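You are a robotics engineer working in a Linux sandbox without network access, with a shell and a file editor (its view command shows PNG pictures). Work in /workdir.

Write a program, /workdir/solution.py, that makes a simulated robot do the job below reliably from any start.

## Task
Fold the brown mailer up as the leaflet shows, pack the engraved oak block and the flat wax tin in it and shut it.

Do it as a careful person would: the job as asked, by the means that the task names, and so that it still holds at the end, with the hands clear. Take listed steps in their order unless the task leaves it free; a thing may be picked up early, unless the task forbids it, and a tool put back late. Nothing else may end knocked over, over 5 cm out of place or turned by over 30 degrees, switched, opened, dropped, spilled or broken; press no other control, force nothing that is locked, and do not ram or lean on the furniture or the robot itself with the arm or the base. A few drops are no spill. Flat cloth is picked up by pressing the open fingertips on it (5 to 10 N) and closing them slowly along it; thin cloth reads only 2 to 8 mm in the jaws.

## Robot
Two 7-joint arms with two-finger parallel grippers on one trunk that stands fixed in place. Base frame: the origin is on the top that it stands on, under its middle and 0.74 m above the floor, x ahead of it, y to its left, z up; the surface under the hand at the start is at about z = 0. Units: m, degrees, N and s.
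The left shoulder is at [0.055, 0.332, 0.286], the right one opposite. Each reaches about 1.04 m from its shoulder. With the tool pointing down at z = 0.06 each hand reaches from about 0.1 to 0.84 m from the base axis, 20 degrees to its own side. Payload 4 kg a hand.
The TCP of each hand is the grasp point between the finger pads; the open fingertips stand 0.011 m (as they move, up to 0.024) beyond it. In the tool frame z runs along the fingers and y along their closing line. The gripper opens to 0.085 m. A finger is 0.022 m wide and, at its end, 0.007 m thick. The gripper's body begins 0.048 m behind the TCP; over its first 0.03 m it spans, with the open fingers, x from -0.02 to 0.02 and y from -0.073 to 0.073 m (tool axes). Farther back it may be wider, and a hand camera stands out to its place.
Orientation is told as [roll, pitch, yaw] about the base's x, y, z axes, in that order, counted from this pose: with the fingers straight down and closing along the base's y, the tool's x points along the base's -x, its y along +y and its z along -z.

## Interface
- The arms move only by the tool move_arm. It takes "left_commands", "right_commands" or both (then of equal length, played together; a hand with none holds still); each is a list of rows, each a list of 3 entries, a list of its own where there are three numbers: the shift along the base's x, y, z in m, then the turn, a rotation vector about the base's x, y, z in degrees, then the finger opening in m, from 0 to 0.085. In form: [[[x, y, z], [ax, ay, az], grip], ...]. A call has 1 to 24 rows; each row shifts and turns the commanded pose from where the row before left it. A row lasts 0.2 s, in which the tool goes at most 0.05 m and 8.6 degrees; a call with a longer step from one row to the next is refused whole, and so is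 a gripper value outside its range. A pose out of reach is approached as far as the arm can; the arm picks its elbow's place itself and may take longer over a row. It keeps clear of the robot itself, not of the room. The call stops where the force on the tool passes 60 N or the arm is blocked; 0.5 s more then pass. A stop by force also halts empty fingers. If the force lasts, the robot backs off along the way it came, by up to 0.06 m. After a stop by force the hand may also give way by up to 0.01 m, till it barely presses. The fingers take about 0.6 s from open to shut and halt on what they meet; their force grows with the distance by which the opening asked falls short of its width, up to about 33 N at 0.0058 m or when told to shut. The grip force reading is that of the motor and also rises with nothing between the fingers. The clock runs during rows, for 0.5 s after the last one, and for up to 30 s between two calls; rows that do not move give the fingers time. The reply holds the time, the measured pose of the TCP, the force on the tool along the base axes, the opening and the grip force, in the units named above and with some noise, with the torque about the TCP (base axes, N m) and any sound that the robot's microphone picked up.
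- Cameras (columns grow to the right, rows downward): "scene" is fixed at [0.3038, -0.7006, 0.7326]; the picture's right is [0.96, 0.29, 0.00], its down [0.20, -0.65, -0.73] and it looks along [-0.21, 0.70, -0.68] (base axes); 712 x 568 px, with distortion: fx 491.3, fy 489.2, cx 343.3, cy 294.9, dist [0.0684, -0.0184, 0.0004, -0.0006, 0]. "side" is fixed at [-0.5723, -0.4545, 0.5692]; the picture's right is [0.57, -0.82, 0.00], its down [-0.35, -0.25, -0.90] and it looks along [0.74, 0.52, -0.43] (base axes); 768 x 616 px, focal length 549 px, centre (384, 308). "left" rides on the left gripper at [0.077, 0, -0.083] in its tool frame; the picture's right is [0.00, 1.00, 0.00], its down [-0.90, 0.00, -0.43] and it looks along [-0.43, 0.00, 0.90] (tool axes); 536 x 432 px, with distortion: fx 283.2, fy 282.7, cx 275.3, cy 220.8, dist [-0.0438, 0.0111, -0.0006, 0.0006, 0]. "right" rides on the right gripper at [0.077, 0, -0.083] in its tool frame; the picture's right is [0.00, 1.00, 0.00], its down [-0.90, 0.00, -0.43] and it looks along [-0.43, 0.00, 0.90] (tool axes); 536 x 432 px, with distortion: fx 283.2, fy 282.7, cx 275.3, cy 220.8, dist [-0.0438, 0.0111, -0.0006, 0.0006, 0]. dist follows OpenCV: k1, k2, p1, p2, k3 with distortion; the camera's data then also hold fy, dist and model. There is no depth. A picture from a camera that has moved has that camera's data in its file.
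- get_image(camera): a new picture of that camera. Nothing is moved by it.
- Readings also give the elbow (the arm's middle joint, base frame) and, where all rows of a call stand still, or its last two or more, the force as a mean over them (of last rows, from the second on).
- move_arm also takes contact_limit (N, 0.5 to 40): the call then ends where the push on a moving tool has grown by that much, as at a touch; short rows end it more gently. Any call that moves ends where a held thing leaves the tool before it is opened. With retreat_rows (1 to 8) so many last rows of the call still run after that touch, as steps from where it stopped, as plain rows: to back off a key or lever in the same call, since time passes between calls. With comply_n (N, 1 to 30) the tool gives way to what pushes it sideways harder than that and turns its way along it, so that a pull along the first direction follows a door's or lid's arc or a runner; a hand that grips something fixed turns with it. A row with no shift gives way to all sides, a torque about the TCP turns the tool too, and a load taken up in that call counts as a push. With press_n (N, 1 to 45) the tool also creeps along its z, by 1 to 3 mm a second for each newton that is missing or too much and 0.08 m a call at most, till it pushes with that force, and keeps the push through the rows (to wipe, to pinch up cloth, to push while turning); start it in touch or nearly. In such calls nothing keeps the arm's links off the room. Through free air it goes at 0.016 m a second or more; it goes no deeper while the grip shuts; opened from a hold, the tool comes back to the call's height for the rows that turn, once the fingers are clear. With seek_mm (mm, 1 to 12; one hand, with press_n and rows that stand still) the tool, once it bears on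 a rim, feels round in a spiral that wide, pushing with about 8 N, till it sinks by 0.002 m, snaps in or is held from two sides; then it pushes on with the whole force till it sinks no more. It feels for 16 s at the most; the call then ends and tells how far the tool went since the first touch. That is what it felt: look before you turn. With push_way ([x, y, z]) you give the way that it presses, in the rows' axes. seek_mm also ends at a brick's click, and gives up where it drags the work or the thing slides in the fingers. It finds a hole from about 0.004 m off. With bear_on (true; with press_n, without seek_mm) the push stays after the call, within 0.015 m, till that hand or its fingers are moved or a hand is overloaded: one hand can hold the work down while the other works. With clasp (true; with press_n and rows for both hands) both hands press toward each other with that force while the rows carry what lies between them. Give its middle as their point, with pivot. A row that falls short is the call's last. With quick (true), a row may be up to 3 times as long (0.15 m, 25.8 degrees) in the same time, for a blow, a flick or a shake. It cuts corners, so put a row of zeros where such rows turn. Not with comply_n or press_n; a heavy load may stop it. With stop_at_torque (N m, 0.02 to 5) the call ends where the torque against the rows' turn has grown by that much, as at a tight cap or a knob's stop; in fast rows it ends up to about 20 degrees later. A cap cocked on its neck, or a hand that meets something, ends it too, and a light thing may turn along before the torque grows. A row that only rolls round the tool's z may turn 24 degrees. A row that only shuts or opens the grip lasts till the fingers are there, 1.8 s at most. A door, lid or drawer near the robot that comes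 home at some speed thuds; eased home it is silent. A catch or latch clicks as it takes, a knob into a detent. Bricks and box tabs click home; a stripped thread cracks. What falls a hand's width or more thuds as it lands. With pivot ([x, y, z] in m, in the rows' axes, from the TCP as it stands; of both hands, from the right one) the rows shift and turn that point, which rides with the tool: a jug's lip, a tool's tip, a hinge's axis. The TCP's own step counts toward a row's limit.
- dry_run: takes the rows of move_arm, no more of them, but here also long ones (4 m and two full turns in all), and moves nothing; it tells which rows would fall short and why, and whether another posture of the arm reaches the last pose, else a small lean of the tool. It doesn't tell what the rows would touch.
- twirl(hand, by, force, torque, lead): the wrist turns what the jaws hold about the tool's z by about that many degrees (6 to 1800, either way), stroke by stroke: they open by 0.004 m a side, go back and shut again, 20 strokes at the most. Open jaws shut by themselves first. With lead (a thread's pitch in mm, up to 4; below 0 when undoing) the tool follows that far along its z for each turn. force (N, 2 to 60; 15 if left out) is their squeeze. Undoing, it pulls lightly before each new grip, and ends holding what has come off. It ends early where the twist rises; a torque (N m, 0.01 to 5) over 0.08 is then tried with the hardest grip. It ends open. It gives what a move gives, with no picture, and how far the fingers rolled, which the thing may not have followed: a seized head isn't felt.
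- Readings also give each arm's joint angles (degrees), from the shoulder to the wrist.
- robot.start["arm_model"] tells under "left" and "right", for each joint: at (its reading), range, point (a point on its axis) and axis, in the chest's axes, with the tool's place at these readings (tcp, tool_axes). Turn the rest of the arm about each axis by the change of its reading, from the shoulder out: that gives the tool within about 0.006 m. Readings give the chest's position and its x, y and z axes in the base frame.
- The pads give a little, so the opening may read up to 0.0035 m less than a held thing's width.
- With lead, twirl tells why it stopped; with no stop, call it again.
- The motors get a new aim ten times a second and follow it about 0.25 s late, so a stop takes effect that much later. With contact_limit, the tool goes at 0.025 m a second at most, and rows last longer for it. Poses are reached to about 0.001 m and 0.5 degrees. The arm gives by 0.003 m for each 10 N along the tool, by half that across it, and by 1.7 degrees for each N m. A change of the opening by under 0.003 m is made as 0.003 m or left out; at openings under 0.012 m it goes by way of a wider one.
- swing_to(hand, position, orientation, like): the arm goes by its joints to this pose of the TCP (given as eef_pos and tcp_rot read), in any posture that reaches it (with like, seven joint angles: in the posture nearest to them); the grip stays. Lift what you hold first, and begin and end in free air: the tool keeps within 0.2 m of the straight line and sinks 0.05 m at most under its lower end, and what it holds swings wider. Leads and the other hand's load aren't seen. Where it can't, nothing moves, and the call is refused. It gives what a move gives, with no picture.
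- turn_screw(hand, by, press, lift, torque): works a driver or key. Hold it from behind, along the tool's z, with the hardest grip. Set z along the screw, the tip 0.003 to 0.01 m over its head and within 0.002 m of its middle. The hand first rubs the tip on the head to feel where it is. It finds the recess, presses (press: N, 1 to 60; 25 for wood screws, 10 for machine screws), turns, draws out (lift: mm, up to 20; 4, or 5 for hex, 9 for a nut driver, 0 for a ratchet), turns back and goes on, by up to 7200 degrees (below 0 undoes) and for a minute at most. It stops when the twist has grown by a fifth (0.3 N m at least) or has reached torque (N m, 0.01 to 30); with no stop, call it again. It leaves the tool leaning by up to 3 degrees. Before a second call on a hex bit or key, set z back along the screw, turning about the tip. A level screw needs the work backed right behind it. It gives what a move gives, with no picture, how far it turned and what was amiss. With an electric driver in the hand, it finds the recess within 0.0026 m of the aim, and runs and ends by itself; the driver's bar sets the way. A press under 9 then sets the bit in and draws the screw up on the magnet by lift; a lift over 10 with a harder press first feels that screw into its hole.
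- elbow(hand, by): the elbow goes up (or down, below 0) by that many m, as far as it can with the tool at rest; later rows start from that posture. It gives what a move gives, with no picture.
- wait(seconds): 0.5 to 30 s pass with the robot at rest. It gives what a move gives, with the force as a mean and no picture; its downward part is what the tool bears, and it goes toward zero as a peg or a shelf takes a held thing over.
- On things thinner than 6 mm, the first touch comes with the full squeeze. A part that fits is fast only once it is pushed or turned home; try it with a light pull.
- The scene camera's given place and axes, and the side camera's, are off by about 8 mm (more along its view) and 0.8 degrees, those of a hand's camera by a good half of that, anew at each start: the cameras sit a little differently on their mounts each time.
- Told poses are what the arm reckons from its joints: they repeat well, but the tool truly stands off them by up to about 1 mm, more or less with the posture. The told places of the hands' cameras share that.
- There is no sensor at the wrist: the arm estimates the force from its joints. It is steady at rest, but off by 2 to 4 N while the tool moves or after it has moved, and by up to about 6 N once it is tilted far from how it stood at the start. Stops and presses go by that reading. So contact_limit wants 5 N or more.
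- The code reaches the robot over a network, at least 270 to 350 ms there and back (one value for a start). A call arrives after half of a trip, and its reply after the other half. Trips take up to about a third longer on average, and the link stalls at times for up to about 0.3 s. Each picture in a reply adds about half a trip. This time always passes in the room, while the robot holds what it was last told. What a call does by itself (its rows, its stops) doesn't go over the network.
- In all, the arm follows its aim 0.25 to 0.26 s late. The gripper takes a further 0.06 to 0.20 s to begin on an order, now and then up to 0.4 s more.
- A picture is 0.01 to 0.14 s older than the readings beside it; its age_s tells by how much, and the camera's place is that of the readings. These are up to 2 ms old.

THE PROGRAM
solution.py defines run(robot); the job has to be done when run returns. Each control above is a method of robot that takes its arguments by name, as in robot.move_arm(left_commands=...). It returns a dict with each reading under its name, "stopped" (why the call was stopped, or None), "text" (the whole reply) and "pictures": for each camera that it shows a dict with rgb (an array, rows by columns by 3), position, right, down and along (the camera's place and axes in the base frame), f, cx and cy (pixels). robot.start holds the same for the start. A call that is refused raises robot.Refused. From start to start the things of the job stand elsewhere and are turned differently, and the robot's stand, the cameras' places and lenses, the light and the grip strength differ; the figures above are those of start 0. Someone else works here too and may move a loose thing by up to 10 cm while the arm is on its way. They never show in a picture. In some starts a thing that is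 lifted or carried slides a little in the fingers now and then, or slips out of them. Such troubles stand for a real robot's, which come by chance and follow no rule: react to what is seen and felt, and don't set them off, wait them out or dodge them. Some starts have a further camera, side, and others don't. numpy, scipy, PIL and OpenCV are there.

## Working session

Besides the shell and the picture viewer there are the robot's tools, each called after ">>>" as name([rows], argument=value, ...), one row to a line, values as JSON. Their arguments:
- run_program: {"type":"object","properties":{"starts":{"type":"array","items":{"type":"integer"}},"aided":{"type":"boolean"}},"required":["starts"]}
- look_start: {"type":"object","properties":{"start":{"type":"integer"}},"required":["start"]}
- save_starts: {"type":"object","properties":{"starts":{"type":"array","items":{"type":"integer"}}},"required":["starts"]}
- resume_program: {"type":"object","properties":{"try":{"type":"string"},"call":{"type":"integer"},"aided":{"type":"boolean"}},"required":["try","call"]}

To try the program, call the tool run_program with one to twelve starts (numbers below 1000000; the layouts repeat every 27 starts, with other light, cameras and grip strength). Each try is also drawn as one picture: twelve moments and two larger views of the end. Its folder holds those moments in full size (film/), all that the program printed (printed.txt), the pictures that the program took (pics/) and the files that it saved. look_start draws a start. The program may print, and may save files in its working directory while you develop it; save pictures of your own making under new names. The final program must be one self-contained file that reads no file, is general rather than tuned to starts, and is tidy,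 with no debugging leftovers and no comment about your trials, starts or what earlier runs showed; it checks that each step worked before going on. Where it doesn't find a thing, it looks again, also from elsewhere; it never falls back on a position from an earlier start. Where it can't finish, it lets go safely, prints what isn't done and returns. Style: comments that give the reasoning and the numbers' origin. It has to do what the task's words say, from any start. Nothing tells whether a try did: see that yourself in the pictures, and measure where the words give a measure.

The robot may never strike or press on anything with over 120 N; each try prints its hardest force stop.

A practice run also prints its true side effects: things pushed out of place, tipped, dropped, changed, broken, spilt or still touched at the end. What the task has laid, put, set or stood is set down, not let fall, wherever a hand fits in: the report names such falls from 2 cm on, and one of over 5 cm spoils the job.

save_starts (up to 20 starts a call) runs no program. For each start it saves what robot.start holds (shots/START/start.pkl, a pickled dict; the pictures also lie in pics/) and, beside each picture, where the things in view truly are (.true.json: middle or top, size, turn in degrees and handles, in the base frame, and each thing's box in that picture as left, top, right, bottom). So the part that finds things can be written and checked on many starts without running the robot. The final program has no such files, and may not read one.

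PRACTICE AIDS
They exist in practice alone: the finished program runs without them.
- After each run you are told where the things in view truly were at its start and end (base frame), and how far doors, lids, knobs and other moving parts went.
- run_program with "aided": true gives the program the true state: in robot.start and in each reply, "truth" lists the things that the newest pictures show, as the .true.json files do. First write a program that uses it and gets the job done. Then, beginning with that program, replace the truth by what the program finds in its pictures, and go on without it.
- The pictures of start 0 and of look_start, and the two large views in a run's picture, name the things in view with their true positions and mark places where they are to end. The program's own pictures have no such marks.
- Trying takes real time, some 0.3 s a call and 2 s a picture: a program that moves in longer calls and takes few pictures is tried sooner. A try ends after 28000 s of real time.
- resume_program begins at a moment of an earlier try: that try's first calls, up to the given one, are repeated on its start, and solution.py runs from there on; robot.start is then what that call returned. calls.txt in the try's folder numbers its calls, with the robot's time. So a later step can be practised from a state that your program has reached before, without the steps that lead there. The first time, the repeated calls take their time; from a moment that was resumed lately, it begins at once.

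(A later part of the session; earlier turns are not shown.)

```bash
cd /workdir; ls; wc -l final/*; cat build.py
```

```text
build.py
chain.py
e1.py
e2.py
e3.py
e4.py
e5.py
e6.py
e7.py
exp.py
final
final_v0
final_v1
geo.py
lay.py
lib0.py
lib1.py
mast.py
mk.sh
mk2.sh
model.py
mont.py
pics
rect.py
runs
shots
sim.py
solution.py
src
start0
summ.py
t1.py
t10.py
t11.py
t12.py
t2.py
t3.py
t4.py
t5.py
t6.py
t7.py
t8.py
t9.py
top.py
v
vt.py
x1.py
x2.py
x3.py
  170 final/a_geo.py
  210 final/b_arms.py
  273 final/c_eyes.py
  263 final/d_plan.py
   25 final/dbg.py
  661 final/e_job.py
   76 final/harness.py
 1678 total
"""build.py [last=N] [n=N] [tr=N] [run:step ...] | final"""
import sys,pickle,zlib,base64,glob,ast,re
src='\n\n'.join(open(f'/workdir/final/{f}.py').read() for f in('a_geo','b_arms','c_eyes','d_plan','e_job'))
if sys.argv[1:]!=['final']:
    o=dict(last=99,n=99,tr=3); R={}
    for a in sys.argv[1:]:
        if '=' in a: k,v=a.split('='); o[k]=int(v)
        else:
            r,k=a.split(':'); d=sorted(glob.glob(f'/workdir/runs/{r}*'))[0]; t,s=pickle.load(open(f'{d}/state_{k}.pkl','rb'))
            R[t,int(k)]=base64.b64encode(zlib.compress(pickle.dumps(s))).decode(); print(d.split('/')[-1],[l.strip() for l in open(d+'/log.txt') if l.startswith(f'== {k} ')])
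    src+='\n'+open('/workdir/final/dbg.py').read()+f"\nRESUME={R!r}\nLAST={o['last']}\nNSTEPS={o['n']}\nMAXTROUBLE={o['tr']}\n"+open('/workdir/final/harness.py').read()
ast.parse(src); open('/workdir/solution.py','w').write(src)
```

```bash
cd /workdir; cat final/a_geo.py final/b_arms.py
```

```text
"""Folds a die-cut mailer, packs an oak block and a wax tin in it and shuts it.

Lengths are in mm and angles in degrees. A hand's pose is that of the tip of its shut fingers.
Poses on the mailer are given in its own frame: the origin under the middle of its base, u from
the front wall toward the lid, v to the left, z up.

Creased card springs back to about 0.56 of the angle at which it was held, so every flap is folded
well past its place and held there for some seconds. The blank weighs next to nothing, so one hand
holds it while the other folds.
"""
import itertools
import re

import cv2
import numpy as np
from scipy import ndimage, optimize
from scipy.spatial.transform import Rotation


class Trouble(Exception):
    """A step did not go as planned."""


# ---------------------------------------------------------------- geometry

def sind(angle):
    return np.sin(np.radians(angle))


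def cosd(angle):
    return np.cos(np.radians(angle))


def vec(*parts):
    return np.array(parts, float)


def unit(v):
    return np.asarray(v, float) / np.linalg.norm(v)


def bearing(v):
    return np.degrees(np.arctan2(v[1], v[0]))


def wrap(angle):
    return (angle + 180) % 360 - 180


def turn(rotvec):
    return Rotation.from_rotvec(np.array(rotvec, float), degrees=True).as_matrix()


def turn_of(matrix):
    return Rotation.from_matrix(matrix).as_rotvec(degrees=True)


def axes(z, x):
    """The rotation with this z axis and its x axis as near to `x` as can be."""
    z = unit(z)
    x = unit(np.asarray(x, float) - z * np.dot(x, z))
    return np.array([x, np.cross(z, x), z]).T


class Frame:
    """A rotation R and a place p. Calling it maps points out of the frame."""

    def __init__(self, R=np.eye(3), p=(0, 0, 0)):
        self.R, self.p = R, np.array(p, float)

    def __call__(self, points):
        return np.asarray(points, float) @ self.R.T + self.p

    def __matmul__(self, other):
        return Frame(self.R @ other.R, self(other.p))

    def inverse(self):
        return Frame(self.R.T, -self.p @ self.R)

    def shifted(self, *by):
        return Frame(self.R, self.p + by)

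    def backed(self, by):
        """Drawn back along the fingers."""
        return Frame(self.R, self.p - by * self.R[:, 2])

    def at_height(self, z):
        return Frame(self.R, (*self.p[:2], z))

    def on_side(self, side):
        """A hand pose written for the left side (1), mirrored for the right (-1)."""
        mirror = np.diag([1., side, 1.])
        return Frame(mirror @ self.R @ mirror, mirror @ self.p)

    @property
    def yaw(self):
        return bearing(self.R[:, 0])


def flat(x, y, yaw=0):
    """The frame of a thing that lies on the table."""
    return Frame(turn([0, 0, yaw]), (x, y, 0))


def aim(lean_u=0, lean_v=0, camera=180):
    """Tool axes: the wrist leans toward +u and +v, the camera stands out toward that bearing."""
    z = -unit([np.tan(np.radians(lean_u)), np.tan(np.radians(lean_v)), 1])
    x = vec(cosd(camera), sind(camera), 0)
    x[2] = -(x @ z) / z[2]
    return axes(z, x)


def pose(u, v, z, *attitude):
    return Frame(aim(*attitude), (u, v, z))


# ---------------------------------------------------------------- the things

CARD = 3.0
HALF_DEPTH = 61.4    # from the middle of the base to the front and back creases
WALL = 67.0          # height of a wall, crease to edge
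LID = 119.5          # lid, from its hinge to the tuck's crease
LID_HINGE = HALF_DEPTH + WALL
TUCK_HINGE = LID_HINGE + LID
BLOCK = (100., 52., 19.)
TIN = (55., 55., 20.)


def die_cut():
    """The blank as measured in pictures of it.

    For each panel: its parent, a point on its crease, the way it runs from there, its outline."""
    panels = {
        'base': (None, None, None, [(-61.4, -103.2), (61.4, -103.2), (61.4, 103.2), (-61.4, 103.2)]),
        'front': ('base', (-61.4, 0), (-1, 0), [(-61.4, -100), (-61.4, 100), (-128.5, 100), (-128.5, 11),
                                                (-121, 8), (-117.5, 0), (-121, -8), (-128.5, -11),
                                                (-128.5, -100)]),
        'back': ('base', (61.4, 0), (1, 0), [(61.4, -100), (128.5, -100), (128.5, 100), (61.4, 100)]),
        'lid': ('back', (128.5, 0), (1, 0), [(128.5, -92), (248, -92), (248, 92), (128.5, 92)]),
        'tuck': ('lid', (248, 0), (1, 0), [(248, -88), (291, -88), (305, -82), (311, -68), (311, 68),
                                           (305, 82), (291, 88), (248, 88)])}
    left = (('front ear', 'front', [(-65, 100), (-65, 158.5), (-111, 158.5), (-126, 132), (-127, 100)]),
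            ('back ear', 'back', [(65, 100), (127, 100), (126, 132), (111, 158.5), (65, 158.5)]),
            ('outer', 'base', [(-63, 103.2), (63, 103.2), (63, 170.2), (-63, 170.2)]),
            ('top', '{} outer', [(-60, 170.2), (60, 170.2), (60, 177), (-60, 177)]),
            ('inner', '{} top', [(-59, 177), (59, 177), (56, 243.5), (-56, 243.5)]),
            ('wing', 'lid', [(131, 92), (243, 92), (223, 151), (185, 151), (171, 144), (155, 132), (141, 116),
                             (131, 96)]))
    for (hand, side), (name, parent, outline) in itertools.product(SIDE.items(), left):
        panels[f'{hand} {name}'] = (parent.format(hand), (0, side * outline[0][1]), (0, side),
                                    [(u, side * v) for u, v in outline])
    return panels


SIDE = {'left': 1, 'right': -1}
OTHER = {'left': 'right', 'right': 'left'}
PANELS = die_cut()


def folded(angles):
    """For each panel, the frame that takes its flat coordinates to where these folds put them."""
    frames = {'base': Frame()}
    for name, (parent, crease, way, _) in PANELS.items():
        if parent:
            R = turn(vec(way[1], -way[0], 0) * angles.get(name, 0))
            crease = vec(*crease, CARD / 2)
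            frames[name] = frames[parent] @ Frame(R, crease - R @ crease)
    return frames


# ---------------------------------------------------------------- the arms

TIP = 24.            # the shut fingertips stand this far beyond the TCP
WRIST = 334.         # and this far from the wrist's centre (arm_model)
UPPER_ARM, FOREARM = 421., 314.
SHOULDER = vec(60, 330, 286)   # the left one
PAD = (11., 7.)      # a fingertip's half width and its thickness
DOWN = np.diag([-1., 1., -1.])
LANE = 310.          # travelling height: over the upright lid (251) and the leaflet (265)
NEAR, FAR = 256., 705.   # the elbow's stops keep the wrist between 254 and 735 from the shoulder
JOINT_LIMITS = vec(165, 120, 170, 170, 150, 112, 171)   # a few degrees inside the joints' ranges


def shortfall(opening):
    """How far open fingertips end short of shut ones: each swings on a 57.5 mm link."""
    return 57.5 - np.sqrt(57.5 ** 2 - (opening / 2 - 5.6) ** 2)


def from_shoulder(hand, tip):
    """The wrist as seen from the shoulder, mirrored to the left arm."""
    return tip.on_side(SIDE[hand]).backed(WRIST).p - SHOULDER


def posture(hand, tip):
    """Joint angles that reach a pose with the elbow on top."""
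    wrist = from_shoulder(hand, tip)
    span = np.clip(np.linalg.norm(wrist), 200, UPPER_ARM + FOREARM - 1)

    def corner(a, b, opposite):
        return np.degrees(np.arccos((a * a + b * b - opposite ** 2) / (2 * a * b)))

    elbow = 180 - corner(UPPER_ARM, FOREARM, span)
    lift = bearing((wrist[2], np.hypot(*wrist[:2]))) - corner(UPPER_ARM, span, FOREARM)
    forearm = turn([0, 0, bearing(wrist)]) @ turn([0, lift + elbow, 0])
    R = forearm.T @ tip.on_side(SIDE[hand]).R
    roll, bend, spin = Rotation.from_matrix(R).as_euler('ZYZ', degrees=True)
    if abs(roll) > 135:
        roll, bend, spin = wrap(roll + 180), -bend, spin + 180
    return vec(-bearing(wrist), lift, 0, elbow, roll, bend, wrap(spin - 180))


def beads(start, end, radius):
    """A rod as a row of balls (x, y, z, radius)."""
    count = 2 + int(np.linalg.norm(np.subtract(end, start)) / (0.8 * radius))
    return np.c_[np.linspace(start, end, count), np.full(count, radius)]


# The camera mast with its foot and bracket, and the columns under the two shoulders.
TRUNK = np.vstack([[(0, 0, 12, 56)], beads((0, 0, 110), (-110, 0, 735), 22),
                   beads((-90, 10, 102), (52, 10, 102), 21), beads((-90, -10, 102), (52, -10, 102), 21),
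                   beads((60, 330, 15), (60, 330, 290), 49), beads((60, -330, 15), (60, -330, 290), 49)])
# Behind the fingers: palm, camera, its bracket and the wrist, in the tip's frame.
PALM = np.vstack([[(0, 20, -112, 31), (0, -20, -112, 31), (55, 0, -123, 26), (78, 0, -123, 26), (-35, 0, -130, 25),
                   (57, 22, -177, 28), (57, -22, -177, 28)], beads((0, 0, -175), (0, 0, -WRIST), 47)])


def hand_balls(tip, opening):
    half, short = opening / 2, shortfall(opening)
    finger = np.array([(0, half + 4, -short - 11, 11), (0, half + 7, -short - 30, 12),
                       (0, half + 10, -short - 50, 16), (0, 0.7 * half + 27, -short - 70, 16),
                       (0, 0.3 * half + 46, -92, 16)])
    balls = np.vstack([finger, finger * (1, -1, 1, 1), PALM])
    return np.c_[tip(balls[:, :3]), balls[:, 3]]


def gap(balls, others):
    """The least distance between two sets of balls."""
    apart = np.linalg.norm(balls[:, None, :3] - others[:, :3], axis=2)
    return (apart - balls[:, 3:] - others[:, 3]).min()


def arm_balls(hand, tip, opening=0):
    """The hand and the forearm as they will stand at a pose."""
    heading, lift = posture(hand, tip)[:2]
    elbow = SHOULDER + UPPER_ARM * vec(sind(lift) * cosd(heading), -sind(lift) * sind(heading), cosd(lift))
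    return np.vstack([hand_balls(tip, opening), beads(tip.backed(WRIST).p, elbow * (1, SIDE[hand], 1), 46)])


def feasible(hand, tip, opening=0, obstacles=TRUNK):
    return (NEAR <= np.linalg.norm(from_shoulder(hand, tip)) <= FAR
            and (abs(posture(hand, tip)) <= JOINT_LIMITS).all()
            and gap(arm_balls(hand, tip, opening), obstacles) > 5)


def eased(hand, tip):
    """The pose, leant away from the shoulder about the fingertips as far as the elbow needs."""
    while np.linalg.norm(wrist := from_shoulder(hand, tip)) < NEAR + 4:
        outward = unit(wrist[:2]) * (1, SIDE[hand])
        tip = Frame(turn([-outward[1], outward[0], 0]) @ tip.R, tip.p)
    return tip


class Arms:
    """Moves the hands to absolute poses. `at` and `opening` hold what they were last told."""

    def __init__(self, robot):
        self.robot, self.reply = robot, robot.start
        self.at = {hand: self.measured(hand) for hand in SIDE}
        self.opening = {hand: min(85, self.width(hand)) for hand in SIDE}
        self.clicks = 0

    def measured(self, hand):
        R = Rotation.from_euler('xyz', self.reply[f'{hand}_tcp_rot'], degrees=True).as_matrix() @ DOWN
        return Frame(R, vec(*self.reply[f'{hand}_eef_pos']) * 1000).backed(-TIP)

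    def width(self, hand):
        return self.reply[f'{hand}_grip_width'] * 1000

    def balls(self, hand):
        """The arm and the hand where they are now."""
        tip, elbow = self.at[hand], vec(*self.reply[f'{hand}_elbow']) * 1000
        return np.vstack([hand_balls(tip, self.opening[hand]), beads(tip.backed(WRIST).p, elbow, 46),
                          beads(elbow, SHOULDER * (1, SIDE[hand], 1), 50)])

    def call(self, control, **arguments):
        try:
            self.reply = getattr(self.robot, control)(**arguments)
        except self.robot.Refused as refusal:
            raise Trouble(f'{control} was refused: {refusal}')
        self.clicks += sum(line.count('click') for line in self.reply['text'].split('\n')
                           if line.startswith('heard'))

    def wait(self, seconds):
        self.call('wait', seconds=seconds)

    def rows_through(self, plan, step):
        """Cuts each hand's way through its keys into as many rows as the slowest hand needs."""
        rows = {hand: [(self.at[hand], self.opening[hand])] for hand in plan}
        for keys in zip(*plan.values()):
            legs = {}
            for hand, key in zip(plan, keys):
                start, opening = rows[hand][-1]
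                goal, wanted = key if isinstance(key, tuple) else (key, opening)
                legs[hand] = start, opening, turn_of(goal.R @ start.R.T), goal.p - start.p, wanted - opening
            count = 1 + int(max(max(np.linalg.norm(spin) / 8, np.linalg.norm(shift) / step)
                                for _, _, spin, shift, _ in legs.values()) - 1e-6)
            for hand, (start, opening, spin, shift, widen) in legs.items():
                rows[hand] += [(Frame(turn(spin * t) @ start.R, start.p + shift * t), opening + widen * t)
                               for t in np.arange(1, count + 1) / count]
        return {hand: way[1:] for hand, way in rows.items()}

    def play(self, plan, step=35, **options):
        """Takes the hands through their keys, each a pose or (pose, opening), `step` mm a row.

        Returns False if a touch that was asked for (contact_limit) ended the move."""
        rows = self.rows_through(plan, step)
        done, total = 0, len(next(iter(rows.values())))
        while done < total:
            commands = {}
            for hand, way in rows.items():
                tcps = [self.at[hand].backed(TIP)] + [tip.backed(TIP) for tip, _ in way[done:done + 24]]
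                commands[f'{hand}_commands'] = [
                    [list((b.p - a.p) / 1000), list(turn_of(b.R @ a.R.T)), float(np.clip(opening, 0, 85)) / 1000]
                    for a, b, (_, opening) in zip(tcps, tcps[1:], way[done:])]
            self.call('move_arm', **commands, **options)
            stopped = self.reply['stopped'] or ('out of reach' if 'out of reach' in self.reply['text'] else '')
            row = re.search(r'row (\d+)', stopped)
            done = min(total, done + (int(row[1]) if row else 24))
            for hand, way in rows.items():
                self.at[hand], self.opening[hand] = way[done - 1]
            if not stopped:
                continue
            # A stop ends the push of both hands, also of one that was holding still.
            self.at = {hand: self.measured(hand) for hand in SIDE}
            if 'left the tool' in stopped:
                # A flap that springs off the fingers is reported like this too, so the move goes
                # on. Whoever carries something checks the fingers' width.
                rest = {hand: way[done - 1:] for hand, way in rows.items()}
                return self.play(rest, step, **options)
            if 'contact_limit' in options:
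                return False
            raise Trouble(stopped)
        return True

    def move(self, hand, *keys, **options):
        return self.play({hand: keys}, **options)

    def grip(self, hand, opening):
        self.move(hand, (self.at[hand], opening))

    def swing(self, hand, tip):
        """Goes by the joints. Rows would let the shoulder's joints drift toward their stops."""
        self.call('swing_to', hand=hand, position=list(tip.backed(TIP).p / 1000), like=list(posture(hand, tip)),
                  orientation=list(Rotation.from_matrix(tip.R @ DOWN).as_euler('xyz', degrees=True)))
        self.at[hand] = self.measured(hand) if self.reply['stopped'] else tip
        if self.reply['stopped']:
            raise Trouble(self.reply['stopped'])

    def travel(self, hand, goal, opening):
        """Up, over and down to a pose in free air. Up there the hand hangs straight, within reach."""
        def over(tip):
            outward = tip.p[:2] - SHOULDER[:2] * (1, SIDE[hand])
            excess = max(0, np.linalg.norm(outward) - 590)
            options = [pose(*(tip.p[:2] - excess * unit(outward)), LANE, 0, 0, tip.yaw + by) for by in (0, 15, -15)]
            return min(options, key=lambda option: max(160, abs(posture(hand, option)[6] - posture(hand, tip)[6]),
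                                                       abs(posture(hand, option)[6])))

        if self.at[hand].p[2] < LANE - 40:
            self.swing(hand, over(self.at[hand]))
        if abs(opening - self.opening[hand]) > 1:
            self.grip(hand, opening)
        if goal.p[2] < LANE - 40:
            self.swing(hand, over(goal))
        self.swing(hand, goal)

    def lower(self, hand, by):
        """Goes down by so much, or till it touches something. Returns whether it did."""
        return not self.move(hand, self.at[hand].shifted(0, 0, -by), step=5, contact_limit=7)
```

```bash
cd /workdir; cat final/c_eyes.py
```

```text
# ---------------------------------------------------------------- shapes as the cameras see them

class Slab:
    """An upright prism: its faces, and points along its edges."""

    def __init__(self, outline, height):
        low = np.c_[np.array(outline, float), np.zeros(len(outline))]
        high = low + (0, 0, height)
        after = np.roll(np.arange(len(low)), -1)
        self.corners = np.vstack([low, high])
        self.faces = [np.arange(len(low)), np.arange(len(low)) + len(low)]
        self.faces += [np.array([i, j, j + len(low), i + len(low)]) for i, j in enumerate(after)]
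        self.points = np.vstack([np.linspace(a, b, 1 + int(np.linalg.norm(b - a) / 6), endpoint=False)
                                 for ring in (low, high) for a, b in zip(ring, ring[after])])


CARD_SLABS = {name: Slab(panel[3], CARD) for name, panel in PANELS.items()}
ITEM_SLABS = {'block': Slab([(a * BLOCK[0] / 2, b * BLOCK[1] / 2) for a, b in ((1, 1), (-1, 1), (-1, -1), (1, -1))],
                            BLOCK[2]),
              'tin': Slab([TIN[0] / 2 * vec(cosd(a), sind(a)) for a in range(0, 360, 15)], TIN[2])}


def mailer_shape(place, angles):
    return [(CARD_SLABS[name], place @ frame) for name, frame in folded(angles).items()]


def item_shape(name, place):
    return [(ITEM_SLABS[name], place)]


def edge_points(shape):
    return np.vstack([frame(slab.points) for slab, frame in shape])


def paint(shape, size, to_pixels):
    """The silhouette of a shape, as a mask of that size."""
    mask = np.zeros(size, np.uint8)
    for slab, frame in shape:
        corners = np.round(to_pixels(frame(slab.corners)) * 16).astype(np.int32)
        for face in slab.faces:
            cv2.fillPoly(mask, [corners[face]], 1, shift=4)
    return mask


def grown(mask, by):
    return cv2.distanceTransform((mask == 0).astype(np.uint8), cv2.DIST_L2, 5) <= by


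# A plan of the table as far as the arms reach: rows along x, columns along y.
CELL, PLAN_CORNER, PLAN_SIZE = 4.0, vec(-260, -860), (230, 430)


def to_plan(points):
    """(column, row) of the cells under these points."""
    return ((np.asarray(points)[..., :2] - PLAN_CORNER) / CELL)[..., ::-1]


def sample(image, pixels):
    return ndimage.map_coordinates(image, pixels.T[::-1], order=1, mode='nearest')


def footprint(shape):
    return paint(shape, PLAN_SIZE, to_plan) > 0


class View:
    """A hand camera's picture without its distortion, and what in it the robot hides."""

    def __init__(self, hand, picture, mount, balls):
        self.hand = hand
        self.told = Frame(np.array([picture[axis] for axis in ('right', 'down', 'along')]).T,
                          vec(*picture['position']) * 1000)
        self.camera = self.told @ mount
        self.lens = np.array([[picture['f'], 0, picture['cx']],
                              [0, picture.get('fy', picture['f']), picture['cy']], [0, 0, 1]])
        rgb = cv2.undistort(np.float32(picture['rgb']), self.lens, vec(*picture.get('dist', [0] * 5)))
        # Ratios of the colours do not change with light and shade.
        red, green, blue = np.log(cv2.GaussianBlur(rgb, (0, 0), 0.9) + 6).transpose(2, 0, 1)
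        self.warmth, self.greenness = red - blue, green - (red + blue) / 2
        hidden = np.uint8(rgb.max(axis=2) < 12)
        hidden[[0, -1]] = hidden[:, [0, -1]] = 1
        for *centre, radius in balls:
            seen = self.camera.inverse()(centre)
            if seen[2] > 1.5 * radius:
                reach = self.lens[0, 0] * (radius + 4) * np.linalg.norm(seen) / seen[2] ** 2
                cv2.circle(hidden, np.int32(self.pixels(np.array([centre]))[0]), int(reach), 1, -1)
        self.clear = ~grown(hidden, 3)

    def pixels(self, points, camera=None):
        seen = (camera or self.camera).inverse()(points) @ self.lens.T
        return seen[:, :2] / np.maximum(seen[:, 2:], 20)

    def on_plan(self, image, height=0):
        """The image laid onto the plan, as if all in it were at that height."""
        cells = np.array([[0, CELL, PLAN_CORNER[0]], [CELL, 0, PLAN_CORNER[1]], [0, 0, height]])
        cells[:, 2] -= self.camera.p
        return cv2.warpPerspective(np.float32(image), self.lens @ self.camera.R.T @ cells, PLAN_SIZE[::-1],
                                   flags=cv2.INTER_LINEAR | cv2.WARP_INVERSE_MAP)

    def sort_colours(self, table):
        """Card and oak are 0.47 warmer than the grey table; floor and paper less than 0.2."""
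        warmth, greenness = self.warmth - table[0], self.greenness - table[1]
        tint = np.hypot(*(cv2.GaussianBlur(part, (0, 0), 1.5) for part in (warmth, greenness)))
        self.masks = {'brown': (warmth > 0.27) & (greenness < 0.2), 'bare': tint < 0.065,
                      'green': ndimage.binary_fill_holes((greenness > 0.16) & (warmth < 0.3))}
        self.outside = {}
        for colour in ('brown', 'green'):
            mask = np.uint8(self.masks[colour])
            self.outside[colour] = (cv2.distanceTransform(1 - mask, cv2.DIST_L2, 5)
                                    - cv2.distanceTransform(mask, cv2.DIST_L2, 5) + mask - 0.5)

    def silhouette(self, shape):
        return paint(shape, self.clear.shape, self.pixels)

    def rim(self, shape):
        """Which of the shape's edge points lie on its silhouette, in plain view."""
        pixels = self.pixels(edge_points(shape))
        depth = cv2.distanceTransform(self.silhouette(shape), cv2.DIST_L2, 5)
        return (sample(depth, pixels) < 1.6) & (sample(np.float32(self.clear), pixels) > 0.99)


def fit(views, colour, shape_of, start, slack, cameras_of=None):
    """The numbers with which shape_of(numbers) has the outline that the views show in that colour.

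    `slack` is how far each number may be off. The weight of far misses falls from pass to pass, so
    that neighbours of the same colour and things in the way count little in the end."""
    cameras_of = cameras_of or (lambda numbers: [view.camera for view in views])
    numbers = start = np.array(start, float)
    for tolerance in (12, 5, 2, 1):
        for view, camera in zip(views, cameras_of(numbers)):
            view.camera = camera
        rims = [view.rim(shape_of(numbers)) for view in views]

        def misses(trial):
            points = edge_points(shape_of(trial))
            off = np.concatenate([sample(view.outside[colour], view.pixels(points[rim], camera))
                                  for view, rim, camera in zip(views, rims, cameras_of(trial))])
            return np.r_[tolerance * np.arctan(off / tolerance), 8 * (trial - start) / slack]

        def slopes(trial):
            return np.array([misses(trial + nudge) - misses(trial - nudge)
                             for nudge in np.diag(slack) / 40]).T * 20 / slack

        numbers = optimize.least_squares(misses, numbers, slopes, x_scale=slack, max_nfev=8).x
    return numbers


def misfit(views, shape):
    """In how many pixels the shape and the brown in the pictures disagree."""
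    return sum((((view.silhouette(shape) > 0) != view.masks['brown']) & view.clear).sum() for view in views)


def rim_misses(views, shape, moves):
    """For each move of the whole shape, the mean distance in pixels from its rim to a brown outline.

    It is capped at 12, so that things in the way count little; what is out of view counts 8."""
    points, misses = edge_points(shape), []
    for view in views:
        rim = points[view.rim(shape)][::3]
        chart = np.where(view.clear, np.minimum(abs(view.outside['brown']), 12), 8)
        pixels = view.pixels(np.vstack([move(rim) for move in moves]))
        misses.append(sample(chart, pixels).reshape(len(moves), -1))
    misses = np.hstack(misses)
    return misses.mean(axis=1) if misses.shape[1] > 15 else np.full(len(moves), 12.)


def shares(views, height=0, without=()):
    """For each colour, a plan of the share of the views that show it; 0 where none sees the cell."""
    clear = [view.clear & ~grown(view.silhouette(without), 3) for view in views]
    seen = np.maximum(0.5, sum(view.on_plan(mask, height) for view, mask in zip(views, clear)))
    return {colour: sum(view.on_plan(mask & view.masks[colour], height) for view, mask in zip(views, clear)) / seen
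            for colour in views[0].masks}


def search(inside, around, shape_at, yaws):
    """The place where a shape covers most of one plan and is ringed by most of another, and its score."""
    half = int(np.linalg.norm(edge_points(shape_at(Frame())), axis=1).max() / CELL) + 8
    inside, around = (cv2.copyMakeBorder(np.float32(plan), *[half] * 4, cv2.BORDER_CONSTANT) for plan in (inside, around))
    best = (None, -np.inf)
    for yaw in yaws:
        body = paint(shape_at(flat(0, 0, yaw)), (2 * half + 1,) * 2, lambda points: points[:, 1::-1] / CELL + half)
        ring = grown(body, 7) & ~grown(body, 2)
        score = sum(cv2.matchTemplate(plan, np.float32(part / part.sum()), cv2.TM_CCORR)
                    for plan, part in ((inside, body), (around, ring)))
        cell = np.unravel_index(score.argmax(), score.shape)
        if score[cell] > best[1]:
            best = flat(*(PLAN_CORNER + CELL * vec(*cell)), yaw), score[cell]
    return best


def numbers_of(place):
    return [*place.p[:2], place.yaw]


class Eyes:
    """Finds the things in the hand cameras' pictures."""

    def __init__(self, arms):
        self.arms = arms
        self.mount = {hand: Frame() for hand in SIDE}   # how each camera sits off its told place
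        self.table = {}                                 # the table's colour in each camera

    def view(self, hand):
        picture = self.arms.robot.get_image(camera=hand)['pictures'][hand]
        view = View(hand, picture, self.mount[hand], np.vstack([TRUNK] + [self.arms.balls(h) for h in SIDE]))
        if hand in self.table:
            view.sort_colours(self.table[hand])
        return view

    def learn_table(self, views):
        """Before the shoulders lie the blank and the table, which is the bluer of the two."""
        near = footprint([(Slab([(60, -400), (270, -400), (270, 400), (60, 400)], 0), Frame())])
        for hand in SIDE:
            own = [view for view in views if view.hand == hand]
            warmth, greenness = np.hstack([[view.on_plan(part)[near & (view.on_plan(view.clear) > 0.99)]
                                            for part in (view.warmth, view.greenness)] for view in own])
            grey = warmth < np.percentile(warmth, 10) + 0.15
            self.table[hand] = np.median(warmth[grey]), np.median(greenness[grey])
            for view in own:
                view.sort_colours(self.table[hand])

    def find_blank(self, views):
        """Finds the flat blank anywhere. Seen from several sides, it also shows how the cameras sit."""
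        plan = shares(views)
        place, score = search(plan['brown'] - plan['bare'], -plan['brown'],
                              lambda at: mailer_shape(at, {}), range(0, 360, 4))
        if score < 0.6:   # 1 if all of it is brown and nothing round it is
            return None

        def mounts(numbers):
            return {hand: Frame(turn(part[3:]), part[:3]) for hand, part in zip(SIDE, numbers[3:].reshape(2, 6))}

        # The mounts are said to be off by about 4.5 mm and 0.45 degrees.
        slack = vec(20, 20, 5, *[4.5, 4.5, 4.5, 0.45, 0.45, 0.45] * 2)
        numbers = fit(views, 'brown', lambda n: mailer_shape(flat(*n[:3]), {}), numbers_of(place) + [0] * 12, slack,
                      lambda n: [view.told @ mounts(n)[view.hand] for view in views])
        self.mount = mounts(numbers)
        return flat(*numbers[:3])

    @staticmethod
    def follow_mailer(views, place, angles, loose):
        """The mailer's place and the angles of its loose panels, starting from what is believed.

        If that does not match the pictures, it has been moved: shifts up to 120 mm are tried."""
        def parts(numbers):
            return flat(*numbers[:3]), {**angles, **dict(zip(loose, numbers[3:]))}

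        def fitted(start):
            numbers = fit(views, 'brown', lambda n: mailer_shape(*parts(n)),
                          numbers_of(start) + [angles[name] for name in loose], vec(20, 20, 5, *[8] * len(loose)))
            return rim_misses(views, mailer_shape(*parts(numbers)), [Frame()])[0], *parts(numbers)

        best = fitted(place)
        if best[0] > 2.5:
            shifts = range(-120, 121, 10)
            trials = [place @ flat(*move) for move in itertools.product(shifts, shifts, range(-30, 31, 6))]
            misses = rim_misses(views, mailer_shape(place, angles), [trial @ place.inverse() for trial in trials])
            best = min([best] + [fitted(trials[i]) for i in np.argsort(misses)[:3]], key=lambda found: found[0])
        if best[0] > 5:
            raise Trouble('the mailer is not to be made out in the pictures')
        return best[1:]

    @staticmethod
    def find_item(name, views, mailer):
        """Where the block or the tin lies, or None. Oak cannot be told from the mailer behind it."""
        colour, yaws = ('brown', range(0, 180, 6)) if name == 'block' else ('green', [0])
        plan = shares(views, height=14, without=mailer if name == 'block' else ())
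        place, score = search(plan[colour], plan['bare'] - plan[colour], lambda at: item_shape(name, at), yaws)
        if score < (1.1 if name == 'block' else 0.7):   # 1 for its colour, and 1 more for bare table all round
            return None
        return flat(*fit(views, colour, lambda n: item_shape(name, flat(*n)), numbers_of(place), vec(20, 20, 20)))
```

```bash
cd /workdir; cat final/d_plan.py
```

```text
# ---------------------------------------------------------------- where the work is done

# Both hands reach the strip before the mast, 0.15 to 0.3 m out. The mailer is brought there and
# shifted from step to step, so that no wrist has to come nearer to its shoulder than it can.
FRONT_STAND = flat(185, 130, 18)   # the front edge is clear of the mast
BACK_STAND = flat(150, 130, 27)    # no part of the hand behind the flat lid is over 0.5 m out
MIDDLE_STAND = flat(215, 0)
BOX_STAND = flat(222, 20)
TUCK_STAND = flat(212, 55)
WATCH = pose(310, 260, 330, 0, 0, 70)   # an idle left hand looks on from here
LOOKOUTS = (pose(270, 520, 400, 0, 0, 0), pose(300, 150, 400, 0, 0, 0),
            pose(230, 190, 300, 0, 0, -75), pose(220, 170, 300, 0, 0, 90))
MORE_LOOKOUTS = (pose(330, 330, 400, 0, 0, 110), pose(120, 640, 400, 0, 0, 20), pose(380, 420, 400, 0, 0, -100))


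def side_stand(side, x, y):
    """For work on one side, the mailer stands toward the other."""
    return flat(x, -side * y)


def between(start, end, share, turned):
    return flat(*(start.p + share * (end.p - start.p))[:2], start.yaw + share * turned)


def straight_way(start, end):
    return [between(start, end, share, wrap(end.yaw - start.yaw)) for share in np.linspace(0, 1, 9)]


def clear_way(start, end):
    """A way for the mailer on which its raised front wall and its side panels stay before the trunk.

    A half turn goes anticlockwise: the lid then swings out on the right."""
    turned = (end.yaw - start.yaw + 90) % 360 - 90
    wall = flat(-HALF_DEPTH, 0)
    raised = np.vstack([beads((-HALF_DEPTH - lean, -150, z), (-HALF_DEPTH - lean, 150, z), 14)
                        for lean, z in ((3, 15), (13, 55))])
    corners = [(u, v, 0) for u in (-56, 56) for v in (-244, 244)]
    way = [start]
    for share in np.linspace(0, 1, 9 + int(abs(turned) / 6))[1:-1]:
        place = between(start @ wall, end @ wall, share, turned) @ wall.inverse()
        while gap(np.c_[place(raised[:, :3]), raised[:, 3]], TRUNK) < 8 or place(corners)[:, 0].min() < -5:
            place = place.shifted(3, 0, 0)
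        way.append(place)
    return way + [end]


def pinch_at(v, camera, z=6, lean_v=0):
    """Fingers astride the front wall. Deep down they also hold the base flat."""
    return pose(-HALF_DEPTH, v, z, 0, lean_v, camera)


def plan_pinch(way):
    """The hand and the pinch that take the mailer farthest along a way, and how many places far."""
    def reach(hand, grip):
        if not (feasible(hand, way[0] @ grip, 55) and feasible(hand, way[0] @ grip.shifted(-7, 0, 130), 85)):
            return 0
        return len(list(itertools.takewhile(lambda place: feasible(hand, place @ grip, 40), way)))

    options = [(hand, pinch_at(v, camera)) for v in (25, -25, 0, 50, -50, 75, -75)
               for hand in ('right', 'left') for camera in (90, -90)]
    return max(((*option, reach(*option)) for option in options), key=lambda plan: plan[2])


def behind(name, angles, point, R):
    """The fingertips against the outside of a folded panel, at a point of the flat blank."""
    panel = folded(angles)[name]
    sides = np.clip(-4 * panel.R[:, 2] @ R[:, :2], -1, 1)
    return Frame(R, panel((*point, 0)) + R[:, :2] @ (sides * PAD))


def front_arc(v, camera, lean):
    """No finger gets under flat card. So its side bears on the cut edge, 7 mm too near the crease,
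    and takes the edge up by friction; from 70 degrees on it pushes on the wall's face."""
    keys = [pose(-132.5, v, -1.2, 0, 0, camera)]
    for angle in range(5, 91, 5):
        bite, under = np.interp(angle, (0, 20, 50, 70), (7, 8, 6, 0)), np.interp(angle, (0, 25, 50, 70), (2.7, 4, 6, 14))
        keys.append(pose(bite - HALF_DEPTH - PAD[0] - WALL * cosd(angle) - 1.5 * sind(angle), v,
                         1.5 + WALL * sind(angle) - under, 0, 0, camera))
    return keys + [behind('front', {'front': angle}, (-HALF_DEPTH - 52, v), aim(lean * (angle - 90) / 43, 0, camera))
                   for angle in range(98, 134, 7)]


def plan_front(box):
    """(holder, its pose, lifter, its keys) for the front wall where the blank lies, or None.

    Both work on one line across the crease; off it, the push would turn the blank."""
    plans = []
    for lifter, v in itertools.product(SIDE, (25, -25, 55, -55)):
        holder, arcs, presses = OTHER[lifter], [], []
        for camera, lean in itertools.product((180, 0), (0, -15, -30)):
            keys = front_arc(v, camera, lean)
            outmost = [box @ key for key in (keys[0].shifted(-16, 0, 0), keys[18], keys[-1])]
            if all(feasible(lifter, key) for key in outmost) and feasible(lifter, outmost[0].shifted(0, 0, 130), 85):
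                arcs.append((abs(lean) / 2, keys, np.vstack([arm_balls(lifter, key) for key in outmost])))
        for u, lean_u, lean_v, camera in itertools.product((5, 25, 45), (0, 14, 28), (0, 12, -12), (90, -90, 0)):
            press = pose(u, v, CARD, lean_u, lean_v, camera)
            if arcs and feasible(holder, box @ press) and feasible(holder, box @ press.shifted(0, 0, 130), 85):
                presses.append((lean_u / 2 + abs(lean_v) + u / 5, press, arm_balls(holder, box @ press)))
        for (effort, keys, swept), (more, press, balls) in itertools.product(arcs, presses):
            if (apart := gap(swept, balls)) > 15:
                plans.append((effort + more + abs(v) / 10 - min(apart, 40), (holder, press, lifter, keys)))
    return min(plans, key=lambda plan: plan[0])[1] if plans else None


# ---------------------------------------------------------------- the block and the tin

ITEM_WIDTH = {'block': BLOCK[1], 'tin': TIN[0]}
ITEM_HOVER = 110.
# In the box: where each goes, and the bearings that the camera may have. The open knuckles span
# 126 mm and the box is 117 deep, so the fingers close across the box or on a diagonal.
BERTHS = {'block': ((0, -27), (180,)), 'tin': ((-3, 38), (135, -135))}


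def grasps(name, place, leans):
    """Poses that take an item by its sides. They lean about the closing line, so the pads lie flat."""
    cameras = (place.yaw, place.yaw + 180) if name == 'block' else sorted(range(0, 360, 15), key=lambda a: a % 90)
    return [flat(*place.p[:2], camera) @ pose(0, 0, 3 + PAD[0] * abs(sind(lean)) / 2, lean, 0, 0)
            for lean in leans for camera in cameras]


def fence(table):
    """Points where the table that was seen ends ahead. What stands there, like the leaflet, is
    taken to lean back by half its height; the hands never go further out than 505 mm."""
    first = int((240 - PLAN_CORNER[0]) / CELL)
    ends = 240 + CELL * np.argmin(ndimage.binary_closing(table, iterations=5)[first:], axis=0)
    return np.array([(min(505, max(280, x) + z / 2), PLAN_CORNER[1] + CELL * column, z, 0)
                     for column, x in list(enumerate(ends))[::7] for z in range(10, 400, 45)])


def item_way(hand, grasp, goal, turned, limit, box):
    """Carries low, in an arc round the shoulder that is cut off at x = limit.

    A standing box is entered over a side wall."""
    stops = [grasp.p[:2], goal]
    if box is not None:
        stops.insert(1, box((-20, np.copysign(210, box.inverse()(grasp.p)[1]), 0))[:2])
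    centre = SHOULDER[:2] * (1, SIDE[hand])
    for share in np.linspace(0, 1, 21):
        heading, radius = (np.interp(share, np.linspace(0, 1, len(stops)), [measure(stop - centre) for stop in stops])
                           for measure in (bearing, np.linalg.norm))
        outmost = max(limit, grasp.p[0] - 600 * share, goal[0] - 600 * (1 - share)) - centre[0]
        point = centre + min(radius, outmost / max(cosd(heading), 0.01)) * vec(cosd(heading), sind(heading))
        lift = 32 if box is None else np.interp(np.linalg.norm(point - box.p[:2]), (190, 230), (88, 32))
        yield eased(hand, Frame(turn([0, 0, share * turned]) @ grasp.R, (*point, grasp.p[2] + lift)))


def plan_transfer(name, place, goals, leans, obstacles, box):
    """(hand, grasp, keys, last pose) for the first goal (point, camera bearings) that a hand can serve."""
    opening, radius = ITEM_WIDTH[name] + 7, np.linalg.norm(ITEM_SLABS[name].corners[0])

    def reachable(hand, tip, opening):
        return all(feasible(hand, at, opening, obstacles[hand]) for at in (tip, tip.backed(ITEM_HOVER)))

    def checked(hand, way):
        keys = []
        for key in way:
            if not feasible(hand, key, opening, obstacles[hand]):
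                return None
            if keys and (abs(posture(hand, key) - posture(hand, keys[-1])).max() > 90
                         or gap(np.array([[*key.p, radius]]), TRUNK) < -60 / len(keys) ** 2):
                return None
            keys.append(key)
        return keys

    picks = [(hand, grasp) for hand in SIDE for grasp in itertools.islice(
        (grasp for grasp in grasps(name, place, leans) if reachable(hand, grasp, 85)), 4)]
    picks.sort(key=lambda pick: round(pick[1].R[2, 2], 2))
    for (point, cameras), (hand, grasp) in itertools.product(goals, picks):
        for turned in sorted((wrap(camera - grasp.yaw) for camera in cameras), key=abs):
            end = Frame(turn([0, 0, turned]) @ grasp.R, (*point, grasp.p[2]))
            if not reachable(hand, end, opening):
                continue
            for way_round, limit in itertools.product((turned, turned - np.copysign(360, turned)), (280, 240, 200)):
                if keys := checked(hand, item_way(hand, grasp, point, way_round, limit, box)):
                    return hand, grasp, keys, end
    return None


# ---------------------------------------------------------------- the folds, for the left side

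BACK_LINE = 20.   # v of both hands at the back wall: it keeps the holder off the mast


def lid_edge(angle, radius, under):
    """The side of the fingers on the tuck's cut edge, which is 248 from the back crease when flat."""
    return pose(HALF_DEPTH + radius * cosd(angle) + PAD[0], BACK_LINE, 1.5 + radius * sind(angle) - under)


# Up and over with the lid's far end. The way stays under that end even if only the lid's own hinge gives.
LID_SWEEP = [pose(u, BACK_LINE, z, lean) for u, z, lean in (
    (335, 5, 0), (317, 5, 0), (316, 23, 0), (305, 62, 0), (286, 96, 0), (259, 122, 0), (228, 140, 0), (193, 150, 5),
    (152, 152, 12), (112, 148, 18), (72, 140, 22))]
# In under the raised lid, leaning no further out than is needed to clear it.
UNDER_LID = [pose(u, BACK_LINE, z, lean, 0, 0) for u, z, lean in (
    (285, 150, 0), (275, 60, 10), (235, 20, 22), (200, 12, 26), (180, 12, 31))]


def back_arc(back, lid):
    """The fingertips lift the back wall by the foot of the lid, then push on the wall itself."""
    keys = [behind('lid', {'back': angle, 'lid': lid}, (LID_HINGE + 14, BACK_LINE), aim(35, 0, 0))
            for angle in range(int(back), 55, 8)]
    return keys + [behind('back', {'back': angle}, (HALF_DEPTH + 52, BACK_LINE),
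                          aim(np.interp(angle, (105, 165), (35, 28)), 0, 0)) for angle in range(70, 161, 10)]


# Round the front ear's crease, to 145 degrees.
FRONT_EAR = [pose(u, v, 32, 0, lean, 30) for u, v, lean in (
    (-86, 144, 0), (-76, 144, 0), (-54, 145, 0), (-30, 131, 0), (-17, 113, 6), (-15, 93, 9), (-26, 71, 12))]
# The back ear stands under the lid's wing. The hand reaches in low from the side and hooks it round,
# while the holder shifts the mailer (x, y) so that the hand stays in one place.
BACK_EAR = [((x, y), pose(*key)) for x, y, *key in (
    (195, 50, 60, 210, 100, 14, 20, 70), (168, 38, 120, 200, 60, 3, 36, 100), (168, 38, 120, 185, 18, 0, 40, 100),
    (168, 38, 120, 122, 16, 0, 40, 100), (188, 47, 98, 134, 18, 0, 40, 98), (208, 55, 77, 142, 20, 3, 39, 92),
    (226, 63, 52, 143, 24, 7, 34, 78), (232, 66, 32, 132, 28, 8, 28, 62), (232, 66, 20, 113, 31, 5, 22, 60),
    (232, 66, 19, 93, 32, 2, 16, 60), (232, 66, 29, 69, 32, 0, 12, 60))]
# The path of the side panel's free end as its three creases fold together, with the opening: shut
# fingers lift it upright, then the inner finger rolls it over while the outer one backs the wall.
SIDE_WALL = [(pose(*key), opening) for *key, opening in (
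    (-9.5, 222.4, 30.3, 20, 31, -115, 0), (-9.2, 200.3, 61.9, 19, 29, -135, 0), (0, 173.3, 85.2, 16, 27, -155, 0),
    (0, 142.8, 103.8, 13, 25, -170, 0), (0, 107.5, 112.3, 10, 25, -174, 0), (-3, 81.3, 104.3, 6, 25, -174, 20),
    (-4, 78.5, 79.4, 5, 25, -174, 50), (-4, 79, 53.6, 4, 25, -174, 66), (-4, 80.6, 36.2, 3, 22, -176, 57),
    (-3, 85.7, 28.7, 2, 17, 180, 45), (-3, 86, 10, 0, 4, 180, 42))]


def tray(**angles):
    """The panels' frames once the walls stand."""
    return folded({'back': 90, **{name.replace('_', ' '): angle for name, angle in angles.items()}})


def wing_grip(lid, wing):
    """The wing between the pads, the hand coming down along the lid and leaning 10 degrees out."""
    panel = tray(lid=lid, left_wing=wing)['left wing']
    return panel @ Frame(axes((-cosd(10), -sind(10), 0), (0, -1, 0)), (LID_HINGE + 84, 128, CARD / 2))


def tuck_grip(lid, tuck):
    return tray(lid=lid, tuck=tuck)['tuck'] @ Frame(axes((-1, 0, 0), (0, -1, 0)), (TUCK_HINGE + 28, 30, CARD / 2))


def corner_hold(lid, wing, lean_u, lean_v, radius, opening=48):
    """Open fingers astride the corner of lid and wing, one pad's edge on each, `radius` up the lid."""
    R, panels = aim(lean_u, lean_v, 45), tray(lid=lid, left_wing=wing)
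    rows, sums = [], []
    for panel in (panels['lid'], panels['left wing']):
        normal = -panel.R[:, 2]
        finger = R[:, 1] * np.sign(normal @ R[:, 1]) * opening / 2
        rows.append(normal)
        sums.append(normal @ (panel((200, 92, 0)) - finger + shortfall(opening) * R[:, 2])
                    + PAD[0] * abs(normal @ R[:, 0]))
    rows.append(panels['lid'].R[:, 0])
    sums.append(rows[2] @ (panels['lid']((LID_HINGE + radius, 0, 0)) - finger))
    return Frame(R, np.linalg.solve(rows, sums)), opening


def nose_hold(lid, tuck, down_tuck, up_lid, over_lid=0):
    """Open fingers astride the tuck's crease: one pad on the lid, the other on the tuck."""
    panels = tray(lid=lid, tuck=tuck)
    on_lid, on_tuck = panels['lid']((LID_HINGE + up_lid, 0, -over_lid)), panels['tuck']((TUCK_HINGE + down_tuck, 0, 0))
    opening, across = np.linalg.norm(on_lid - on_tuck), unit(on_lid - on_tuck)
    R = axes((across[2], 0, -across[0]), (0, 1, 0))
    return Frame(R, (on_lid + on_tuck) / 2).backed(-shortfall(opening)), opening
```

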